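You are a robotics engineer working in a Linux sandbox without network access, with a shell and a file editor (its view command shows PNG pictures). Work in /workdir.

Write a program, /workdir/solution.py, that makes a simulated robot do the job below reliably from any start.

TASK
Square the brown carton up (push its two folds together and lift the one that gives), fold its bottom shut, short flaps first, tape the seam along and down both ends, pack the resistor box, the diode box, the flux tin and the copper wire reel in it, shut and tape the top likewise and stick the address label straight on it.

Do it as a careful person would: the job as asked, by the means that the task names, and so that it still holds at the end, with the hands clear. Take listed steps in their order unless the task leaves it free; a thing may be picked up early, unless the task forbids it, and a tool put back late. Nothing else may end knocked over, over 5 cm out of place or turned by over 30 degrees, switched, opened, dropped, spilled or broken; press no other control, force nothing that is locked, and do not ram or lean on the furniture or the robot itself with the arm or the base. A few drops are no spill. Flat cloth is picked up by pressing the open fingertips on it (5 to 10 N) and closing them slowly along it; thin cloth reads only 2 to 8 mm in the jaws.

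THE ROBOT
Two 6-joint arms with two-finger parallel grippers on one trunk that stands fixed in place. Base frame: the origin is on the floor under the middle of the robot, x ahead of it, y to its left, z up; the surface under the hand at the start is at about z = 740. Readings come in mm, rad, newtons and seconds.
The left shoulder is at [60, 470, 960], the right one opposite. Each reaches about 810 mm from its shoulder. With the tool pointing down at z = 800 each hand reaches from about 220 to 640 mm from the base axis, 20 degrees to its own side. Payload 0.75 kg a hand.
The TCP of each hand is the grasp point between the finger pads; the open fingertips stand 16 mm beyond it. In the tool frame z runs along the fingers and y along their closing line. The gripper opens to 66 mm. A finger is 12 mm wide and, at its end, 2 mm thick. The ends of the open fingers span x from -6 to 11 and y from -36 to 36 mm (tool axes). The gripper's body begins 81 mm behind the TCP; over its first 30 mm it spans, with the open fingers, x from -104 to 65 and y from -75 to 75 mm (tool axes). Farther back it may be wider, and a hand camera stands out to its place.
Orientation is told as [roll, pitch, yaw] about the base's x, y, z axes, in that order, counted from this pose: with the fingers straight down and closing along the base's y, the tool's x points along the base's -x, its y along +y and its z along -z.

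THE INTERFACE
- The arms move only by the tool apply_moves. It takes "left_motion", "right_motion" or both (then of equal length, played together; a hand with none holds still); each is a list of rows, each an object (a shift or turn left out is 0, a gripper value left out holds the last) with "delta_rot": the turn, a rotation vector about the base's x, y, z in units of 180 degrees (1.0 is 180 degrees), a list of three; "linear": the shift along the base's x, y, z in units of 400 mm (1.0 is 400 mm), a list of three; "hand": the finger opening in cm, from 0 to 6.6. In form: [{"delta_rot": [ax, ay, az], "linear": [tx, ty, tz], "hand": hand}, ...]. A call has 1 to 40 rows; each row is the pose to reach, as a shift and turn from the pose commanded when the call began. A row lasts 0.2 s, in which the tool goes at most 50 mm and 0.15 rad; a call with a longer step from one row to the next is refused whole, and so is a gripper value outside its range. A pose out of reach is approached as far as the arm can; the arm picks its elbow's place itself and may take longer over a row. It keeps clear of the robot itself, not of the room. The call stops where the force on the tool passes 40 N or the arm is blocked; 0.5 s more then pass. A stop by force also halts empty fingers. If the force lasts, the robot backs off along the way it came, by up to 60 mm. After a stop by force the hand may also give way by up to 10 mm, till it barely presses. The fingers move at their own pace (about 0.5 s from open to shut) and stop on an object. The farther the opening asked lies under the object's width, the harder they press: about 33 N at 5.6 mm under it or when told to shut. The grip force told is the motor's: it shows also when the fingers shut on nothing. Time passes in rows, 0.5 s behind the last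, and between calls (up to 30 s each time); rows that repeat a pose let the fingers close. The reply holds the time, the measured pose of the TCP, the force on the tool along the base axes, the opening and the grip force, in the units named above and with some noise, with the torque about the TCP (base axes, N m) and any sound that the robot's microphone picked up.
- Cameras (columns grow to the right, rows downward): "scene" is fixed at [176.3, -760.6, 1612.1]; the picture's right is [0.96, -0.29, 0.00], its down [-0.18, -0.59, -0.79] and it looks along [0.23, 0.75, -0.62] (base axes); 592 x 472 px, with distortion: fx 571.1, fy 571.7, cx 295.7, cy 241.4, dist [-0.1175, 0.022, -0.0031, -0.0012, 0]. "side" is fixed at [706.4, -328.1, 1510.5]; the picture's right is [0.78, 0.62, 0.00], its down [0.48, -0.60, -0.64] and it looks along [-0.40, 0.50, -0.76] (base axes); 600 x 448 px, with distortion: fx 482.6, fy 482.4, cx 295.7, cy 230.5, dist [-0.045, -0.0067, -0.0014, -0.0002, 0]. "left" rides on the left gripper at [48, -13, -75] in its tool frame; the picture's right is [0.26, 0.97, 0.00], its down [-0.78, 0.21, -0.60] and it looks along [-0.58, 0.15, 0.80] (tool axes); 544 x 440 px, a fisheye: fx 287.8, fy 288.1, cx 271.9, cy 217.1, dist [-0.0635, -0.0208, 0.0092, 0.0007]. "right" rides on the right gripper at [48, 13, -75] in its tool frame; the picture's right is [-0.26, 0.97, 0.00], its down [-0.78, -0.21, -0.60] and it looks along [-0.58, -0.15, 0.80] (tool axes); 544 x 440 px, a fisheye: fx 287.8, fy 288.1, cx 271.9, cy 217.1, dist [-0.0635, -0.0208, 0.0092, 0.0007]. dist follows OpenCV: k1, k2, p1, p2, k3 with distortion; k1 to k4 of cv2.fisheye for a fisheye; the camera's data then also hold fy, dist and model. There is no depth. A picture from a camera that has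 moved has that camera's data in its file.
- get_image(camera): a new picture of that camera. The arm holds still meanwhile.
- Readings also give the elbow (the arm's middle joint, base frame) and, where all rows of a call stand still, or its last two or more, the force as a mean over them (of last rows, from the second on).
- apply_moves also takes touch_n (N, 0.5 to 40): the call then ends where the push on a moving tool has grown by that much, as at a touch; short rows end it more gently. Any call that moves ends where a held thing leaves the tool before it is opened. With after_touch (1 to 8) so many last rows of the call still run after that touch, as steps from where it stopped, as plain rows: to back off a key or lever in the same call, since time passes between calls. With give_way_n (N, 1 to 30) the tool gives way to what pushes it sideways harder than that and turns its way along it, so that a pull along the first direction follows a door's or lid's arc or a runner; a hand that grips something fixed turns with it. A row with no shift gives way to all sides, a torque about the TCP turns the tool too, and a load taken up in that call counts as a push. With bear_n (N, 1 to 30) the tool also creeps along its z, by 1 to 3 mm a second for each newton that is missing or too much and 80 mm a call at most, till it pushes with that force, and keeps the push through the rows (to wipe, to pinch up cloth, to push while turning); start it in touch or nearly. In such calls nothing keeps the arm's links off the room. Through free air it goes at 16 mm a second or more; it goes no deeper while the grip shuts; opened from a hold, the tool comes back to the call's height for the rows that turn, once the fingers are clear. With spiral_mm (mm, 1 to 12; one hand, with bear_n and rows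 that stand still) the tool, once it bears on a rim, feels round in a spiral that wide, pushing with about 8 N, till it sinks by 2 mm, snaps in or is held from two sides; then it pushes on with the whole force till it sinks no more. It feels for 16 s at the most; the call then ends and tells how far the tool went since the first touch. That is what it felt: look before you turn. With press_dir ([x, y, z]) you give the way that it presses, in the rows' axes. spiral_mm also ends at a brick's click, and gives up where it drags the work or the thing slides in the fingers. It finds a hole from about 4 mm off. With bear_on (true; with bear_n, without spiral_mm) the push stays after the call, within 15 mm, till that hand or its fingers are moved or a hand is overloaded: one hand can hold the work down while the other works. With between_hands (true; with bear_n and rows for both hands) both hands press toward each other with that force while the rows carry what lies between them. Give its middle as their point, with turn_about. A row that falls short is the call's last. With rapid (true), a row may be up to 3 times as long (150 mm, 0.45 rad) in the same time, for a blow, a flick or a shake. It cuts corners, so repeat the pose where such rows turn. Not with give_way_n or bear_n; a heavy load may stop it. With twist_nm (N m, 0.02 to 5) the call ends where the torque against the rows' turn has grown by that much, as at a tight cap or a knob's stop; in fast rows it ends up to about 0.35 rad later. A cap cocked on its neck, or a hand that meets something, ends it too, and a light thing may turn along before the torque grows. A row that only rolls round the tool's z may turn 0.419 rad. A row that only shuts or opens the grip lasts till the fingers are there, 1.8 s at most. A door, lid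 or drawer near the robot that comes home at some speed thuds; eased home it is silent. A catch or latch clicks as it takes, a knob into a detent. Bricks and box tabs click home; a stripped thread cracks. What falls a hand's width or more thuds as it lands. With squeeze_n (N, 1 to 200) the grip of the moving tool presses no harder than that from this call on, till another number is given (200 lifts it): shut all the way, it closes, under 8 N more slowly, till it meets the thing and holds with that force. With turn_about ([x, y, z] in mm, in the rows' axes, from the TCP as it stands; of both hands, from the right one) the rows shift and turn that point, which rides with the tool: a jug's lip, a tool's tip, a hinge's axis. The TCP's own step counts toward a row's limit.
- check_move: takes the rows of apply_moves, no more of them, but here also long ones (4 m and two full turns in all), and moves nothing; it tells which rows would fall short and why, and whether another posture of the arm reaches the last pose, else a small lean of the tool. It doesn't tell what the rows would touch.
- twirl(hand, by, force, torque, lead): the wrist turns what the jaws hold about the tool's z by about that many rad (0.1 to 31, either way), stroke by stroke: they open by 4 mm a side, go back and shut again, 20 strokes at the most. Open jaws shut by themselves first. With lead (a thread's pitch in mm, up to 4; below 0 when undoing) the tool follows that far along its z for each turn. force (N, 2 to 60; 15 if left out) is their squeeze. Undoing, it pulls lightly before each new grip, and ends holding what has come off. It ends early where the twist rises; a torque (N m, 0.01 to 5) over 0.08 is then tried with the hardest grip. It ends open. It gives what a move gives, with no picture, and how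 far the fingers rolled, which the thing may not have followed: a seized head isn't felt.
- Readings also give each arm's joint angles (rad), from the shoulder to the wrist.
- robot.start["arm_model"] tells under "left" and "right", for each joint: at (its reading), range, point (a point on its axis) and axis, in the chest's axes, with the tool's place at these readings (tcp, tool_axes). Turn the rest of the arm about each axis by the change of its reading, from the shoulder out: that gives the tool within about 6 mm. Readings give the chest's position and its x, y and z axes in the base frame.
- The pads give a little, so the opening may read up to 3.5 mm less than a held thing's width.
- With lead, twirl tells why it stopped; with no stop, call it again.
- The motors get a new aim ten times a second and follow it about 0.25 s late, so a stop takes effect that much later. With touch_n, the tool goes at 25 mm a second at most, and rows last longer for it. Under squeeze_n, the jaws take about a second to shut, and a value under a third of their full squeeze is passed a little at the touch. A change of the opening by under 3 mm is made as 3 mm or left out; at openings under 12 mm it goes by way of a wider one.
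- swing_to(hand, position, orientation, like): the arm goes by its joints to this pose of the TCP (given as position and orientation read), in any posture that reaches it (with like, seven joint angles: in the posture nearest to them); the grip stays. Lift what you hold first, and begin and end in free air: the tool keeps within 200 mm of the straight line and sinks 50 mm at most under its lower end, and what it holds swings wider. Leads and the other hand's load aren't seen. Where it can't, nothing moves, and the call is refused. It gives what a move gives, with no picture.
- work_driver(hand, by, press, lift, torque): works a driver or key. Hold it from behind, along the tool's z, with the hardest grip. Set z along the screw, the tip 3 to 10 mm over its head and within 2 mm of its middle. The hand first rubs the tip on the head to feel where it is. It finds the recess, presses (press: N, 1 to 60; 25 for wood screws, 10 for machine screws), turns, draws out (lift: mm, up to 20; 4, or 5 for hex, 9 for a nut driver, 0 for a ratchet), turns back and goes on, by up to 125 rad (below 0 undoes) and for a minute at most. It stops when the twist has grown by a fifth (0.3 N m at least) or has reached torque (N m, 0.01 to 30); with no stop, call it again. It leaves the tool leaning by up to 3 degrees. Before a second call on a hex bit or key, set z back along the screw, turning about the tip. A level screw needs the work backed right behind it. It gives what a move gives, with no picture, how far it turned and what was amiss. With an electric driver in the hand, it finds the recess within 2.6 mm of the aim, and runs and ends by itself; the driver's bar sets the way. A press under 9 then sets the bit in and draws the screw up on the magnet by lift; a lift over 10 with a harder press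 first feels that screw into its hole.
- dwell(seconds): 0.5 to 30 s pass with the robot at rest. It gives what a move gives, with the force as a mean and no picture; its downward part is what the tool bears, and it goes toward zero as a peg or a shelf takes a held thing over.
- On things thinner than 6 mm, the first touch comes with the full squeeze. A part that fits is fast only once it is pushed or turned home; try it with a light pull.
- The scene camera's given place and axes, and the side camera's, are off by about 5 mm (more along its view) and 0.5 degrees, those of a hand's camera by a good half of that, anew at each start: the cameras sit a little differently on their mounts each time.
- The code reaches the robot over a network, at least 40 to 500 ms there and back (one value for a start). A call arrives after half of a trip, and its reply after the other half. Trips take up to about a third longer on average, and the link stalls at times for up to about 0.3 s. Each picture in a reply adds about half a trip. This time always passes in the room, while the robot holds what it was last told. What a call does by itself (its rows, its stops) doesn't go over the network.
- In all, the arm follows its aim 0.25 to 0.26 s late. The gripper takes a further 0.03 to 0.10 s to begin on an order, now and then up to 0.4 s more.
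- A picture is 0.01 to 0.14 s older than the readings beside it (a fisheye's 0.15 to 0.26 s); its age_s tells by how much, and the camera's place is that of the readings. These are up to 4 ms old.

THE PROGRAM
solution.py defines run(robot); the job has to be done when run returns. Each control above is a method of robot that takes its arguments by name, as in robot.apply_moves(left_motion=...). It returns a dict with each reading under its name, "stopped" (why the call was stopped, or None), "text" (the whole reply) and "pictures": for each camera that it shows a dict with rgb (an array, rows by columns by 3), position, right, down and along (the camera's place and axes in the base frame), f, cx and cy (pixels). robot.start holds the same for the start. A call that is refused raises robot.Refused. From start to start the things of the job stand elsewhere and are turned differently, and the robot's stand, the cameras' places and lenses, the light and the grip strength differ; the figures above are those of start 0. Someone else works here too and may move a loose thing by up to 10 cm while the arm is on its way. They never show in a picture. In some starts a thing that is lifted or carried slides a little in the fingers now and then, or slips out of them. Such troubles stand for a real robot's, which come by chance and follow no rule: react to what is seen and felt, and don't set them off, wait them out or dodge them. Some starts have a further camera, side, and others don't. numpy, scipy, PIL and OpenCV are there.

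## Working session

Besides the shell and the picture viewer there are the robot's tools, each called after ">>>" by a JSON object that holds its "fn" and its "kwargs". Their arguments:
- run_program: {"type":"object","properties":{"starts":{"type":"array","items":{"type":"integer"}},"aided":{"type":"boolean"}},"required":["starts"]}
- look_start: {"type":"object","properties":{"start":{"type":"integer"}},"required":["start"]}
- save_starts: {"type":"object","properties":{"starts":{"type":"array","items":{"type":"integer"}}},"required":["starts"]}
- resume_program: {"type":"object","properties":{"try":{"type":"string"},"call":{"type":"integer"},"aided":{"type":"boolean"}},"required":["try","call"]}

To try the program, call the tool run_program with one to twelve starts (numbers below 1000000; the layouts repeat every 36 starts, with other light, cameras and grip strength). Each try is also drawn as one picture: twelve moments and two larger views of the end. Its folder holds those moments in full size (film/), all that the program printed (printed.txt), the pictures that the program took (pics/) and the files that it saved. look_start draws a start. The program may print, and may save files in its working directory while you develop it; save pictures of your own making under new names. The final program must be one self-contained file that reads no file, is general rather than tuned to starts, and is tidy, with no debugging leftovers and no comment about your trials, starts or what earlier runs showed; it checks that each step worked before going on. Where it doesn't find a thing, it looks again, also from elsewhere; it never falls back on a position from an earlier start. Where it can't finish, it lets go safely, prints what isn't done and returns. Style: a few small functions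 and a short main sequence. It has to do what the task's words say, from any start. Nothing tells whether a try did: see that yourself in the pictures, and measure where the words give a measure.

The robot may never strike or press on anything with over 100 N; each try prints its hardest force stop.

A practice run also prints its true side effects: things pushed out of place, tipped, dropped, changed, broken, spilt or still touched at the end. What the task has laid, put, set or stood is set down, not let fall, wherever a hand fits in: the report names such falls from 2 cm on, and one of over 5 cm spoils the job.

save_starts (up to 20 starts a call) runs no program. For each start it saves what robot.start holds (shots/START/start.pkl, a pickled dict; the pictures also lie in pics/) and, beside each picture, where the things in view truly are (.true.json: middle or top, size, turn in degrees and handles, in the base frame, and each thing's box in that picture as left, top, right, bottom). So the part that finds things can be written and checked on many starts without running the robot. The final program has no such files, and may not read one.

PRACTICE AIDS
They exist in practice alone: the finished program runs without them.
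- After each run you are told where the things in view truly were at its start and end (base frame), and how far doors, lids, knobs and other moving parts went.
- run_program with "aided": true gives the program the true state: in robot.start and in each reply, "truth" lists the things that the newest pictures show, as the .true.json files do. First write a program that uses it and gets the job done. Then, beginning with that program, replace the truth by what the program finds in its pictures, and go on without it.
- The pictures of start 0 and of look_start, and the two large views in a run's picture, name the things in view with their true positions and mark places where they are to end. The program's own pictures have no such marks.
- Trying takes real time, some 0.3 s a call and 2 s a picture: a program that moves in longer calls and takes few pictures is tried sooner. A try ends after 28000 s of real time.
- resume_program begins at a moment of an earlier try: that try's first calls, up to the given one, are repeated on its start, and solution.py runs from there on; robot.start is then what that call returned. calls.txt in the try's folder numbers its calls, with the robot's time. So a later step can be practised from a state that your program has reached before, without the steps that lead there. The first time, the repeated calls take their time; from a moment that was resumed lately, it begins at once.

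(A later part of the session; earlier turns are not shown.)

```bash
cd /workdir && ls && cat lab.py
```

```text
an1.py
an10.py
an2.py
an3.py
an4.py
an5.py
an6.py
an7.py
an8.py
an9.py
ba1.pkl
ba13.pkl
ba6.pkl
bb1.pkl
bb13.pkl
bb6.pkl
both.sh
calib.py
cam.py
e1.py
e10.py
e11.py
e12.py
e13.py
e14.py
e15.py
e16.py
e17.py
e18.py
e19.py
e2.py
e20.py
e21.py
e22.py
e3.py
e4.py
e5.py
e6.py
e7.py
e8.py
e9.py
geo.py
lab.py
last.py
lay.py
mk.sh
mont.py
pics
runs
shots
solution.py
start0
tr.py
up.py
v
import numpy as np, json, pickle
from scipy.spatial.transform import Rotation as Ro
np.set_printoptions(precision=2,suppress=True,linewidth=170)
R0=np.diag([-1.,1,-1])
L,Rt='left','right'
X,Y,Z=np.eye(3)
def V(*a): return np.array(a,float)
def rot(axis,deg): return Ro.from_rotvec(np.array(axis,float)/np.linalg.norm(axis)*np.radians(deg)).as_matrix()
def aim(az,tilt,spin=0):
    "tool leaning by tilt from straight down toward azimuth az, then spun about its z"
    return rot(Z,az)@rot(Y,-tilt)@R0@rot(Z,spin)
def Rz(a): c,s=np.cos(a),np.sin(a); return np.array([[c,-s,0],[s,c,0],[0,0,1.]])
def Ry(a): c,s=np.cos(a),np.sin(a); return np.array([[c,0,s],[0,1.,0],[-s,0,c]])
def rv(R): return Ro.from_matrix(R).as_rotvec()
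def mix(a,b,t): return a[0]+(b[0]-a[0])*t,Ro.from_rotvec(rv(b[1]@a[1].T)*t).as_matrix()@a[1]
def tip(p,R): return V(*p)-16*R[:,2],R
SG={L:-1,Rt:1}; SH={L:V(60,470,960),Rt:V(60,-470,960)}
LO=V(-3.054,-1.815,0.035,-3.054,-1.8326,-3.054); HI=V(3.054,1.2217,3.1067,3.054,2.199,3.054)
def chain(h,q):
    s=SG[h]; A=Rz(s*q[0]); B=A@Ry(q[1]); C=B@Ry(q[2]); D=C@Rz(s*q[3]); E=D@Ry(q[4]); R=E@Rz(s*q[5])
    e=SH[h]+B@[60,0,300.]; w=e+C@[0,0,300.]
    return np.array([s*A[:,2],A[:,1],A[:,1],s*C[:,2],D[:,1],s*E[:,2]]),np.array([SH[h],SH[h],e,w,w,w]),w+R[:,2]*199.7,R
def fk(h,q): return chain(h,q)[2:]
def ik(h,p,R,near=None):
    s=SG[h]; w=np.array(p)-R[:,2]*199.7-SH[h]; a=np.arctan2(w[1],w[0]); r=np.hypot(w[0],w[1]); d=np.hypot(r,w[2]); U=np.hypot(60,300)
    c=(U*U+d*d-300**2)/(2*U*d)
    up=np.arctan2(r,w[2])-np.arccos(min(c,1)); q2=up-np.arctan2(60,300); f=np.arctan2(r-U*np.sin(up),w[2]-U*np.cos(up))
    if f<q2: f+=2*np.pi
    M=(Rz(a)@Ry(f)).T@R; b=np.arccos(np.clip(M[2,2],-1,1)); al=np.arctan2(M[1,2],M[0,2]); ga=np.arctan2(M[2,1],-M[2,0])
    return V(s*a,q2,f-q2,s*al,b,s*ga)
def margin(h,p,R,near=None):
    q=ik(h,p,R,near); return min((q-LO).min(),(HI-q).min(),q[2]-.3,q[4]-.15)
def gravity(h,q):
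    a,o,p,R=chain(h,q); e,w=o[2],o[3]
    ms=[(0.8,.3*SH[h]+.7*e,1),(0.7,(e+w)/2,2),(0.8,w+R[:,2]*91-R[:,0]*8,4)]
    return V(*[sum(m*np.cross(x-o[j],-9.81e-3*Z)@a[j] for m,x,k in ms if k>=j) for j in range(6)])
SAG=V(0,.0036,.0015,.012,.008,0); FR0=V(.0024,.005,.005,.003,.0035,.002); FRG=V(0,.002,.0013,0,0,0)
KP=V(130,260,260,60,60,30)
class Arm:
    def __init__(s,bot,h):
        s.bot,s.h=bot,h; s.off=np.zeros(6); s.edge=np.zeros((2,6)); s.dir=np.zeros(6); s.push=np.zeros(3); s.cmd=s.reading(); s.adopt()
    def reading(s): r=s.bot.last; return V(*r[s.h+'_position']),Ro.from_euler('xyz',r[s.h+'_orientation']).as_matrix()@R0
    def joints(s): return np.delete(s.bot.last[s.h+'_joint angles'],2)
    def pose(s):
        q=s.joints(); (p,R),(p0,Ra),(p1,Rb)=s.reading(),fk(s.h,q),fk(s.h,q+s.off)
        return p+p1-p0,Rb@Ra.T@R
    def tip(s): p,R=s.pose(); return p+16*R[:,2]
    def force(s): return V(*s.bot.last[s.h+'_ft_force'])
    def width(s): return s.bot.last[s.h+'_gripper_width']
    def adopt(s): s.goal=s.pose(); s.q=s.joints()+s.off
    def order(s,pose):
        q=ik(s.h,*pose,s.q); s.dir=np.clip(s.dir+(q-s.q)/.004,-1,1); s.q,s.goal=q,pose; g=gravity(s.h,q)
        if (margin(s.h,*pose,q)<0 or abs(q[4])<.12) and s.bot.warn: print('UNREACH',s.h,pose[0],q); s.bot.warn-=1
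        lead=-SAG*g+s.dir*(FR0+FRG*abs(g))+(s.edge[0]*(1-s.dir)+s.edge[1]*(1+s.dir))/2
        a,o,p0,Ra=chain(s.h,q); lead+=np.cross(a,p0+16*Ra[:,2]-o)@s.push/1000/KP; p1,Rb=fk(s.h,q-s.off+lead)
        return pose[0]+p1-p0,Rb@Ra.T@pose[1]
    def error(s): p,R=s.pose(); return s.goal[0]-p,rv(s.goal[1]@R.T)
    def learn(s):
        a,o,p,_=chain(s.h,s.q); J=np.vstack([np.cross(a,p-o).T,200*a.T]); d,w=s.error()
        e=J.T@np.linalg.solve(J@J.T+400*np.eye(6),np.r_[d,200*w])
        for j in np.flatnonzero(abs(e)>.0015):
            k=int(e[j]>0); was=s.dir[j]; s.dir[j]=np.sign(e[j])
            if was*s.dir[j]>.5: s.edge[k,j]+=e[j]
            else: s.edge[1-k,j]+=e[j]*abs(was); s.edge[k,j]+=.5*e[j]
        s.edge=np.clip(s.edge,-.04,.04)
def steps(a,b,mm,rad): return int(max(1,np.ceil(np.linalg.norm(b[0]-a[0])/mm),np.ceil(np.linalg.norm(rv(b[1]@a[1].T))/rad)))
class Bot:
    def __init__(s,robot):
        s.r=robot; s.last=dict(robot.start); s.warn=3; s.told=set(); s.log=[]; s.arm={h:Arm(s,h) for h in (L,Rt)}; s.l,s.rt=s.arm[L],s.arm[Rt]
    def move(s,paths,grip={},mm=30,rad=.11,hold=0,**kw):
        rows={h:[s.arm[h].cmd] for h in paths}
        for way in zip(*paths.values()):
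            a={h:s.arm[h].goal for h in paths}; b=dict(zip(paths,way)); n=max(steps(a[h],b[h],mm,rad) for h in paths)
            for i in range(1,n+1):
                c={h:s.arm[h].order(mix(a[h],b[h],i/n)) for h in paths}; m=max(steps(rows[h][-1],c[h],48,.145) for h in paths)
                for h in paths: last=rows[h][-1]; rows[h]+=[mix(last,c[h],k/m) for k in range(1,m+1)]
        for h in paths: rows[h]=rows[h][1:]+rows[h][-1:]*hold
        for i in range(0,len(rows[h]),40):
            args={}; was={h:s.arm[h].cmd for h in paths}
            for h in paths:
                p0,Ra=was[h]; part=rows[h][i:i+40]; s.arm[h].cmd=part[-1]
                args[h+'_motion']=[dict(linear=list((p-p0)/400),delta_rot=list(rv(R@Ra.T)/np.pi),**({'hand':grip[h]/10} if h in grip else {})) for p,R in part]
            rep=s.r.apply_moves(**args,**kw); s.last.update(rep); why=rep['stopped'] or ' '.join(x for x in rep['text'].split('\n') if 'out of reach' in x or 'short' in x)
            for x in rep['text'].split('\n'):
                if not x.startswith(('left_','right_','t:','chest','truth','stopped')) and 'joints allow' not in x and x not in s.told: s.told.add(x); print('TEXT',x[:150])
            s.log.append(({h:a.cmd for h,a in s.arm.items()},{k:v for k,v in s.last.items() if k not in('pictures','text','truth')}))
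            if why:
                print('STOP',why)
                for h in paths: s.anchor(h)
                return why
    def settle(s,*hs,tol=1.5,n=4):
        for _ in range(n):
            off=[h for h in hs if np.linalg.norm(s.arm[h].error()[0])>tol or np.linalg.norm(s.arm[h].error()[1])>.012]
            if not off: return
            for h in off: s.arm[h].learn()
            s.move({h:[s.arm[h].goal] for h in off},hold=1)
    def go(s,h,*way,w=None,fix=False,**kw):
        why=s.move({h:list(way)},{} if w is None else {h:w},**kw)
        if fix and not why: s.settle(h)
        return why
    def swing(s,goals,grip={},**kw):
        "free-air travel, straight in joint space"
        q={h:(s.arm[h].q,ik(h,*goals[h],s.arm[h].q)) for h in goals}; n=int(max(abs(b-a).max() for a,b in q.values())/.12)+1
        return s.move({h:[fk(h,a+(b-a)*i/n) for i in range(1,n+1)] for h,(a,b) in q.items()},grip,mm=45,rad=.14,**kw)
    def anchor(s,h,push=np.zeros(3)):
        "make the commanded pose known"
        a=s.arm[h]; a.adopt(); a.dir*=0; a.push=push; a.cmd=p,R=a.order(a.goal); rep=s.r.swing_to(hand=h,position=list(p),orientation=list(Ro.from_matrix(R@R0).as_euler('xyz')),like=s.last[h+'_joint angles']); s.last.update(rep)
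    def by(s,h,d,**kw): p,R=s.arm[h].goal; return s.go(h,(p+V(*d),R),**kw)
    def grip(s,h,w,**kw): s.go(h,s.arm[h].goal,w=w,hold=2,**kw)
    def pic(s,*cs):
        for c in cs: s.last.update(s.r.get_image(camera=c))
    def dwell(s,t): s.last.update(s.r.dwell(seconds=t))
    def st(s,tag='',hands=(L,Rt),things=None):
        o=f"{tag} t{s.last['t']:.0f}"; I=lambda v:','.join('%d'%round(x) for x in v)
        for h in hands: a=s.arm[h]; o+=f" |{h[0]} {I(a.tip())} e{I(a.error()[0])} F{I(a.force())} w{a.width():.0f}"
        o+=' |'
        for t in sorted(s.last.get('truth',[]),key=lambda t:t['name']):
            n=t['name']
            if 'flap' in n and abs(t['now'])>=1: o+=' '+''.join(w[0] for w in n.split()[2:4])+'%d'%t['now']
            elif 'left wall' in n or 'right wall' in n: o+=' %sw%d@'%(n[13],t['now'])+I(t['centre'])
            elif n=='brown carton' or things and things in n: o+=f" [{n[-6:]} {I(t.get('centre',t.get('top')))} y{t.get('yaw')} t{t.get('tilt')}]"
        print(o)
    def truth(s,name): return next((t for t in s.last['truth'] if t['name'].endswith(name)),None)
    def keep(s): pickle.dump(s.log,open('log.pkl','wb'))
def lab13(robot):
    g=Bot(robot); g.l.off=np.radians([1.91,0.95,-0.3,-4.03,-1.8,2.12]); g.rt.off=np.radians([0.34,0.65,0.3,-2.65,0.33,-4.77])
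    for h in (L,Rt): g.anchor(h)
    return g
CAMP={L:V(48,-13,-75),Rt:V(48,13,-75)}
CAMR={L:np.array([[0.26,0.97,0],[-0.78,0.21,-0.60],[-0.58,0.15,0.80]]).T,Rt:np.array([[-0.26,0.97,0],[-0.78,-0.21,-0.60],[-0.58,-0.15,0.80]]).T}
MOUNT={L:V(-2.1,-.2,-4.9),Rt:V(-.4,-.8,.5)}
def snap(g,h,name):
    "picture of a hand camera with the corrected pose"
    import cv2
    g.pic(h); d=dict(g.last['pictures'][h]); rgb=d.pop('rgb'); a=g.arm[h]; (p,R),(p1,R1)=a.reading(),a.pose(); T=R1@R.T
    d['position']=p1+T@(V(*d['position'])-p)+R1@MOUNT[h]
    for k in ('right','down','along'): d[k]=T@V(*d[k])
    cv2.imwrite(name+'.png',rgb[...,::-1]); json.dump({k:(np.array(v).tolist() if k!='truth' else 0) for k,v in d.items()},open(name+'.json','w'))
def gunst(g,tag=''):
    t=g.truth('tape gun'); p,R=g.l.pose()
    if t is None: print(tag,'no gun'); return
    print(tag,'t%.0f'%g.last['t'],'tcp',p.round(),'F',g.l.force().round(),'T',V(*g.last['left_wrist_torque']),'w%.1f f%.0f'%(g.l.width(),g.last['left_finger_force']),'gun c',((V(*t['centre'])-p)@R).round(),'h',((V(*t['handles'][0])-p)@R).round(),t['yaw'],t['tilt'])
def gunrel(g):
    "roller centre and gun axes (u,v,w columns) in the tool frame, from truth"
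    t=g.truth('tape gun'); p,R=g.l.pose(); c=(V(*t['centre'])-p)@R; h=(V(*t['handles'][0])-p)@R; d=c-h
    a=np.arctan2(d[2],-d[0]); b=np.arcsin(d[1]/np.linalg.norm(d))-np.arctan2(17,93)
    G=rot(Y,np.degrees(a))@R0@rot(Z,np.degrees(b))
    return c+G@V(142.5,-51.5,0),G,np.degrees(a),np.degrees(b)
def gunst(g,tag=''):
    if g.truth('tape gun') is None: print(tag,'no gun'); return
    r,G,a,b=gunrel(g); p,R=g.l.pose(); I=lambda v:','.join('%d'%round(x) for x in v)
    print(tag,'t%.0f'%g.last['t'],'roller',I(p+R@r),'rel',I(r),'a%.0f b%.0f'%(a,b),'e',I(g.l.error()[0]),'F',I(g.l.force()),'T',I(100*V(*g.last['left_wrist_torque'])),'w%.1f f%.0f'%(g.l.width(),g.last['left_finger_force']))
def takegun(g,x0=358,y0=532,rel=90):
    R=aim(0,0)
    g.go(L,tip((x0,y0,860),R),w=45); g.go(L,tip((x0,y0,790),R),fix=True); g.go(L,tip((x0,y0,752),R),mm=10,fix=True)
    g.grip(L,0); g.l.push=V(0,0,3); c=V(596,y0,740); d=V(x0,y0,768)-c
    g.go(L,*[(c+rot(Y,a)@d,aim(0,t)) for a,t in ((10,0),(20,15),(30,30),(40,rel-40),(50,rel-50),(60,rel-60),(68,rel-68))],mm=15); g.l.push=V(0,0,4.5)
    g.by(L,(-20,0,40),mm=10,hold=1); gunst(g,'taken')
def gunpose(rel,p,lean=0,az=0):
    "tool pose that puts the roller at p, the gun leaning back (toward its blade) by lean; trailing side toward +y turned by az"
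    W=rot(Z,az)@rot(X,-lean)@np.array([[0,0,1],[0,1,0],[-1,0,0.]]); R=W@rel[1].T
    return V(*p)-R@rel[0],R
def at(p,R,local): return V(*p)-R@V(*local),R
def frame(g):
    "carton centre and axes (columns: toward top flaps, toward left wall, third) from truth"
    seen={}
    for c in ('side','scene',None):
        seen.update({t['name']:t for t in g.last.get('truth',[])})
        if 'brown carton left wall' in seen and 'brown carton right wall' in seen or c is None: break
        g.pic(c)
    l,r=seen['brown carton left wall'],seen['brown carton right wall']; u=V(*l['centre'])-V(*r['centre']); u/=np.linalg.norm(u); a=-V(*l['axis'])
    return (V(*l['centre'])+V(*r['centre']))/2,np.array([a,u,np.cross(a,u)]).T
def see(g,*cams):
    d={}
    for c in cams: g.pic(c); d.update({t['name'].replace('brown carton ',''):t for t in g.last['truth']})
    return d
def hold13(robot,load=4.5):
    "resume with the right hand left pressing as it is"
    g=Bot(robot); g.l.off=np.radians([1.91,0.95,-0.3,-4.03,-1.8,2.12]); g.rt.off=np.radians([0.34,0.65,0.3,-2.65,0.33,-4.77]); g.anchor(L,V(0,0,load)); g.rt.adopt(); g.rt.cmd=g.rt.order(g.rt.goal); return g
def gunsay(g,tag,c,W):
    g.pic('side'); r,G,a,b=gunrel(g); p,R=g.l.pose(); t=g.truth('brown carton'); txt=[x for x in g.last['text'].split('\n') if 'sound' in x.lower() or 'heard' in x.lower()]
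    print(tag,((p+R@r-c)@W).round(),'a%.0f b%.0f'%(a,b),'F',g.l.force().round(),'T%.2f'%g.last['left_wrist_torque'][0],t['centre'][:2],t['yaw'],[g.truth(n)['now'] for n in ('front bottom flap','back bottom flap') if g.truth(n)],*txt)
```

```bash
cd /workdir && cat e9.py && echo ------------- && cat e18.py && echo ------------ && cat e22.py
```

```text
def slide(g):
    R=aim(0,0)
    g.go(L,tip((440,270,800),R),w=66); g.go(L,tip((440,270,765),R),fix=True); g.l.push=V(0,0,-10)
    g.go(L,tip((440,270,748),R),mm=5,hold=1)
    g.go(L,tip((365,270,748),R),mm=8,hold=1); g.l.push=V(0,0,0); g.by(L,(0,0,60))
def square(g,w=18,wl=6):
    xl,y,_=g.truth('left wall')['centre']; y+=75; yr=y-370
    LP=lambda y,z,t=28,wl=wl:at((xl,y,z),aim(-90,t,-90),(3,-wl/2-2,16)); RP=lambda y,z:at((xl,y,z),aim(85,30,90),(3,w/2+2,16))
    zl,zr=733+(wl+4)*np.sin(np.radians(28)),735+(w+4)*.5
    g.swing({L:LP(y+15,800),Rt:RP(yr-15,800)},{L:wl,Rt:w})
    g.move({L:[LP(y+12,765)],Rt:[RP(yr-12,765)]},hold=1); g.settle(L,Rt)
    g.l.push=V(0,0,-3); g.rt.push=V(0,0,-3)
    g.move({L:[LP(y+8,zl)],Rt:[RP(yr-8,zr)]},mm=6,hold=1); pass
    g.l.push=V(0,-5,-3); g.rt.push=V(0,5,-3)
    g.move({L:[LP(y-2,zl)],Rt:[RP(yr+2,zr)]},mm=4,hold=1); g.st('in'); zl+=2; zr+=2
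    def pose(h,th,P,tl=28):
        t=np.radians(th); D=np.sqrt(220**2+150**2+2*220*150*np.cos(t)); d=V(0,-np.sqrt(D*D-h*h),h)/D
        g.l.push=P*d*V(1,1,0); g.rt.push=-P*d*V(1,1,.5)
        return {L:[LP(yr-D*d[1],zl,tl)],Rt:[RP(yr+1,zr+h)]}
    for a in [(22,2,6),(22,2,9),(22,2,12),(22,2,15),(22,2,18),(22,2,21)]:
        g.move(pose(*a),mm=8,hold=1); print(a[2],end=' ')
        if g.truth('left wall')['now']>5: break
    else: return
    zl+=4
    for a in [(45,18,8),(75,30,6),(108,47,4),(130,62,3),(143,75,3,36),(145,87,3,45)]: g.move(pose(*a),mm=8,hold=1)
    g.rt.push=V(0,2,-10); g.go(Rt,RP(yr+3,zr+140),hold=1); g.st('hold')
    g.l.push=V(0,0,0); g.by(L,(0,30,30)); g.by(L,(0,100,150)); p=g.rt.goal[0]+g.rt.goal[1]@V(3,w/2+2,16)
    C=lambda th:V(0,-150*np.cos(np.radians(th)),150*np.sin(np.radians(th))-150)
    arc=lambda th,dz=0:at(p+C(th)+dz*Z,aim(np.interp(th,(90,135),(85,68)),np.interp(th,(90,135),(30,46)),90),(3,np.interp(th,(110,135),(w/2+2,w/4)),16))
    for th in (100,110,120,128,135,138):
        g.rt.push=V(0,3,np.interp(th,(100,135),(-10,-4))); g.go(Rt,arc(th),mm=8); g.st('o%d'%th,(Rt,))
    g.rt.push=V(0,0,0)
    for th in (125,110,100,90,82): g.go(Rt,arc(th,np.interp(th,(90,125),(12,6))),mm=8); g.st('b%d'%th,(Rt,))
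    g.by(Rt,(-10,-30,30)); g.st('free')
def run(robot):
    g=lab13(robot); g.pic('side'); slide(g); square(g); g.pic('side')
-------------
def standup(g,c,A,to,pitch=15,over=15):
    u=A[:,1]; yaw=np.degrees(np.arctan2(-u[0],u[1])); T=np.array([Y,Z,X]).T; W=rot(Z,yaw)
    P=lambda d,dz=0:tip(c+W@V(d,-6,84+dz),W@rot(Y,pitch)@T)
    g.go(Rt,tip((330,-80,950),aim(60,30,90)))
    g.swing({L:tip((280,300,1050),aim(-20,45,-90))},{L:60}); g.swing({L:P(-160,60)}); g.go(L,P(-150),fix=True)
    g.go(L,P(-78),mm=12,fix=True); g.grip(L,0); g.st('grip',(L,))
    for phi in (0,15,30,45,60,75,90):
        t=np.radians(phi); f=phi/90; q=c*(1-f)+V(*to[:2],0)*f; q[2]=740+79*np.cos(t)+126*np.sin(t)+15; W=rot(Z,yaw*(1-f))@rot(Y,phi)
        R=W@rot(Y,pitch+(over-pitch)*f)@T; pose=tip(q+W@V(-51,-6,77)-27*R[:,2],R)
        g.go(L,pose,mm=15)
    R=W@T; g.go(L,tip(q+W@V(-51,-6,77)-27*R[:,2]-16*Z,R),mm=5,rad=.05,hold=1); g.st('set',(L,)); g.grip(L,30); g.by(L,(0,0,90)); g.st('off',(L,))

def level(g):
    c,A=frame(g); b=g.truth('back wall') or g.truth('front wall'); u=A[:,1]*np.sign(A[1,1]); yaw=np.degrees(np.arctan2(-u[0],u[1])); print('carton',c,round(yaw,1)); return c,rot(Z,yaw)
def shorts(g,c,W,hold=30):
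    def P(al,off=5):
        a=np.radians(al); r=np.interp(al,(0,60,135),(62,58,45)); o={}
        for h in (L,Rt):
            n=SG[h]*W[:,1]; R=W@(aim(-90,np.interp(al,(0,90),(40,15)),-90) if h==L else aim(np.interp(al,(0,90),(80,68)),np.interp(al,(0,100),(45,25)),90))
            o[h]=[tip(c-110*n+47*Z+r*(n*np.sin(a)+Z*np.cos(a))+off*(Z*np.sin(a)-n*np.cos(a)),R)]
        return o
    way=lambda A,off=5:{h:[P(a,off)[h][0] for a in A] for h in (L,Rt)}
    g.go(L,(g.l.goal[0]+30*Z,g.l.goal[1]),tip(c+V(0,165,184),aim(-90,40,-90)),w=0)
    g.swing({h:p[0] for h,p in P(0,35).items()},{L:0,Rt:0}); g.move(P(0,15)); g.settle(L,Rt); print(g.l.edge*1000,g.rt.edge*1000)
    for A in ((0,10),(20,),(30,40)): g.move(way(A),mm=8); g.st('a%d'%A[-1])
    if g.truth('right bottom flap')['now']<20: raise RuntimeError
    g.move(way((60,75,90,105,120)),mm=8,hold=1); g.st('in')
    g.move(way((105,90,75,60),8),mm=8)
    g.move({h:[(g.arm[h].goal[0]+V(0,-60*SG[h],50),g.arm[h].goal[1])] for h in (L,Rt)}); g.st('off')
def longs(g,c,W,yh=-30):
    RR=W@aim(75,50,0); RL=W@aim(-110,30,-110)
    def P(al,off=6,slide=0,lift=0):
        a=np.radians(al); r=np.interp(al,(0,90),(60,52)); d=lambda s,y:c+W@V(s*(75-r*np.sin(a)+off*np.cos(a))+slide*(s<0),y,51+r*np.cos(a)+off*np.sin(a)+lift*(s<0))
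        return {L:[tip(d(1,yh+40),RL)],Rt:[at(d(-1,yh),RR,(9,-27,16))]}
    g.swing({h:(p[0][0]+50*Z,p[0][1]) for h,p in P(0,35).items()},{L:0,Rt:50}); g.move(P(0,20)); g.settle(L,Rt); print(g.l.joints(),g.rt.joints())
    for al in (0,20,35,50,70,90):
        g.move(P(al,5),mm=8,hold=1); g.st('a%d'%al)
        if abs(g.l.error()[0][0])>14: return
    g.move(P(90,4,15,10),mm=8); g.move(P(90,4,50,10),mm=8); g.rt.push=V(0,0,-6); g.move(P(90,4,50),mm=5,hold=1); g.st('over')
    g.by(L,(0,40,60)); g.by(L,(0,120,40)); g.st('left off')
def crease(g,c,W,s,w=10):
    R=W@aim(0,10); P=lambda inn,z:tip(c+W@V(22,s*(109.5-inn),47+z),R)
    g.swing({L:P(12,100)},{L:66}); g.go(L,P(12,55),fix=True); g.go(L,P(8,10),P(3,-27),mm=10,hold=1)
    g.go(L,P(max(3,(w-8)/2),-27),w=w,hold=5); g.st('shut',(L,)); g.dwell(5); g.go(L,P(3,-27),w=66,hold=3); g.go(L,P(8,0),P(10,25),mm=5); g.go(L,P(10,100)); g.st('rest',(L,))
def run(robot):
    g=lab13(robot); c,A=frame(g)
    standup(g,c,A,(368,192)); shorts(g,*level(g)); g.go(Rt,tip((300,-60,1020),aim(60,50,60))); g.go(L,(g.l.goal[0]+V(0,0,70),g.l.goal[1]))
    crease(g,*level(g),1); crease(g,*level(g),-1); longs(g,*level(g)); g.pic('side')
------------
def run(robot):
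    g=hold13(robot); g.pic('side'); rel=gunrel(g); c=V(353,210,921); W=rot(Z,10); say=lambda t:gunsay(g,t,c,W)
    P=lambda y,z,lean:gunpose(rel,c+W@V(0,y,z),lean,10)
    g.by(Rt,(0,0,-14))
    g.go(L,P(138,-20,30),fix=True); rel=gunrel(g)
    for y,z in ((115,-15),(100,-8),(90,-3)): g.go(L,P(y,z,30),mm=3,hold=3); say((y,z))
    g.go(L,P(138,-30,28),P(200,40,10),mm=6,hold=1); g.pic(L)
    g.go(L,P(150,30,10),P(100,25,0),fix=True)
    g.go(L,P(100,11,0),mm=3); g.l.push=V(0,0,-4.5); g.go(L,P(100,11,0),hold=4)
    g.go(L,P(40,11,0),mm=4,hold=1); say('laid')
    g.l.push=V(0,0,4.5)
    for y,z,l in ((40,20,0),(40,35,5),(50,55,10),(60,75,20),(100,90,25),(140,90,25)): g.go(L,P(y,z,l),mm=5,hold=1); say((y,z))
    g.anchor(Rt); g.by(Rt,(0,-60,80)); g.dwell(5); say('free'); g.dwell(30); say('later')
    g.go(L,P(200,40,10)); g.pic(L)
```

```bash
cd /workdir && cat geo.py && cat tr.py last.py both.sh mk.sh
```

```text
from lab import *
def handpts(h,w):
    s=-1 if h==L else 1
    P=[(-8,y,-91,22) for y in(-60,-30,0,30,60)]+[(-25,y,-91,16) for y in(-62,62)]+[(12,y,-91,16) for y in(-62,62)]+[(55,13*s,-85,18),(30,13*s,-95,15),(-95,0,-118,32),(-55,0,-118,18),(0,0,-130,35),(0,0,-165,35)]
    for k in(-1,1): P+=[(3,k*(w/2+2),12,5),(3,k*(w/2+5),-5,9),(0,k*(w/2+9),-28,15),(0,k*(w/2+11),-55,24)]
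    return np.array(P,float)
def armpts(h,pose,w):
    q=ik(h,*pose); a,o,p,R=chain(h,q); H=handpts(h,w); P=np.c_[p+H[:,:3]@R.T,H[:,3]]
    seg=lambda a,b,r,n:np.c_[a+np.linspace(0,1,n)[:,None]*(b-a),np.full(n,r)]
    return q,np.vstack([P,seg(o[2],o[3],40,8),seg(o[0],o[2],50,5)[1:]])
def gap(A,B): return (np.linalg.norm(A[:,None,:3]-B[None,:,:3],axis=2)-A[:,None,3]-B[None,:,3]).min()
def qm(q): return min((q-LO).min(),(HI-q).min(),q[2]-.3,q[4]-.15)
GUN=np.array([(0,0,w,11) for w in(-18,0,18)]+[(-103+30*np.cos(a),61+30*np.sin(a),0,32) for a in np.arange(0,6.2,1.05)]+[(-45,12,0,28)]+[(u,33,0,18) for u in range(-170,-300,-25)],float)
def gun(p,psi,lean,rel,Lg):
    "roller at p, travelling toward azimuth psi"
    v=-V(np.cos(np.radians(psi)),np.sin(np.radians(psi)),0); G=np.array([-Z,v,np.cross(-Z,v)]).T@rot(Z,-lean)
    R=G@R0.T@rot(Y,-rel); return (p+G@V(-Lg,33,0),R),np.c_[p+GUN[:,:3]@G.T,GUN[:,3]]
def room(P):
    top=np.where(P[:,0]-P[:,3]<150,833,740); card=(670+np.maximum(P[:,2]-740,0)*.4-P[:,0]-P[:,3])
    return min((640-P[:,1]-P[:,3]).min(),(P[:,2]-P[:,3]-top).min(),card.min())
if __name__=='__main__':
  res=[]
  for cx,cy in ((340,180),(340,220),(380,180),(380,220)):
   for ax in (15,30,45,60,75):
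    for back in (0,1):
     for rel in (0,25,45,65,90,115,135,160):
      psi=ax+180*back; d=V(np.cos(np.radians(psi)),np.sin(np.radians(psi)),0); m=9; rm=1e9; ends=[]
      for top in (921,850):
        c=V(cx,cy,top); E=[]
        for s,z,l in ((-135,-50,25),(-114,11,20),(-60,11,15),(0,11,0),(114,11,-35),(125,-50,-48)):
            pose,Gp=gun(c+s*d+z*Z,psi,l,rel,205); q,A=armpts(L,pose,22); m=min(m,qm(q)); P=np.vstack([A[:-3],Gp]); rm=min(rm,room(P)); E.append(np.vstack([A,Gp]))
        ends.append((c,np.vstack(E[:3]),np.vstack(E[-2:])))
      if m<.1 or rm<15: continue
      best=[]
      for k in (1,2):
        b=(-99,)
        for az in (60,75,90,105):
          for tilt in (35,45,55,62):
            for s in (-20,10):
              t=1e9
              for e in ends:
                q,B=armpts(Rt,tip(e[0]+s*d*(1-2*back)+3*Z,aim(az,tilt)),55)
                t=min(t,gap(B,e[k]) if qm(q)>.05 else -99)
              b=max(b,(round(t),az,tilt,s))
        best.append(b)
      res.append((min(best[0][0],best[1][0],rm,m*200),cx,cy,psi,rel,round(m,2),round(rm),best))
  for r in sorted(res,reverse=True)[:30]: print(r)
import json,glob,pickle,numpy as np
def truth(s):
    d={}
    for f in glob.glob(f'/workdir/shots/{s}/pics/*.true.json'):
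        for t in json.load(open(f))['things']:
            d[t['name']]=t
    return d
def start(s): return pickle.load(open(f'/workdir/shots/{s}/start.pkl','rb'))
import sys,glob,cv2,numpy as np
# last.py cam n scale [crop]: montage of last n pictures of that camera in the newest run
d=sorted(glob.glob('runs/*'))[-1]; cam,n,s=sys.argv[1],int(sys.argv[2]),float(sys.argv[3]); c=[int(x) for x in sys.argv[4:8]]
fs=sorted(glob.glob(d+'/pics/*_%s.png'%cam))[-n:] or sorted(glob.glob(d+'/%s*.png'%cam))[-n:]; ims=[]
for f in fs:
    im=cv2.imread(f)
    if c: im=im[c[1]:c[3],c[0]:c[2]]
    im=cv2.resize(im,None,fx=s,fy=s,interpolation=cv2.INTER_CUBIC if s>1 else cv2.INTER_AREA); cv2.putText(im,f.split('/')[-1][:-4],(2,12),0,.45,(0,255,255)); ims.append(im)
k=max(1,min(len(ims),1850//ims[0].shape[1])); k=int(np.ceil(len(ims)/np.ceil(len(ims)/k))); ims+=[ims[0]*0]*(-len(ims)%k)
cv2.imwrite('v/a.png',np.vstack([np.hstack(ims[i:i+k]) for i in range(0,len(ims),k)]))
#!/bin/bash
# both.sh nleft nside : montage of left-cam and side crops
python3 last.py left $1 1.5 ${3:-100 0 360 200}; cp v/a.png v/b.png;  python3 last.py side $2 1.1 ${4:-220 60 430 240}; python3 -c "
import cv2,numpy as np
a,b=cv2.imread('v/a.png'),cv2.imread('v/b.png'); w=max(a.shape[1],b.shape[1]); p=lambda i:np.pad(i,((0,0),(0,w-i.shape[1]),(0,0))); cv2.imwrite('v/a.png',np.vstack([p(a),p(b)]))"
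#!/bin/bash
cat lab.py $1 > solution.py
```

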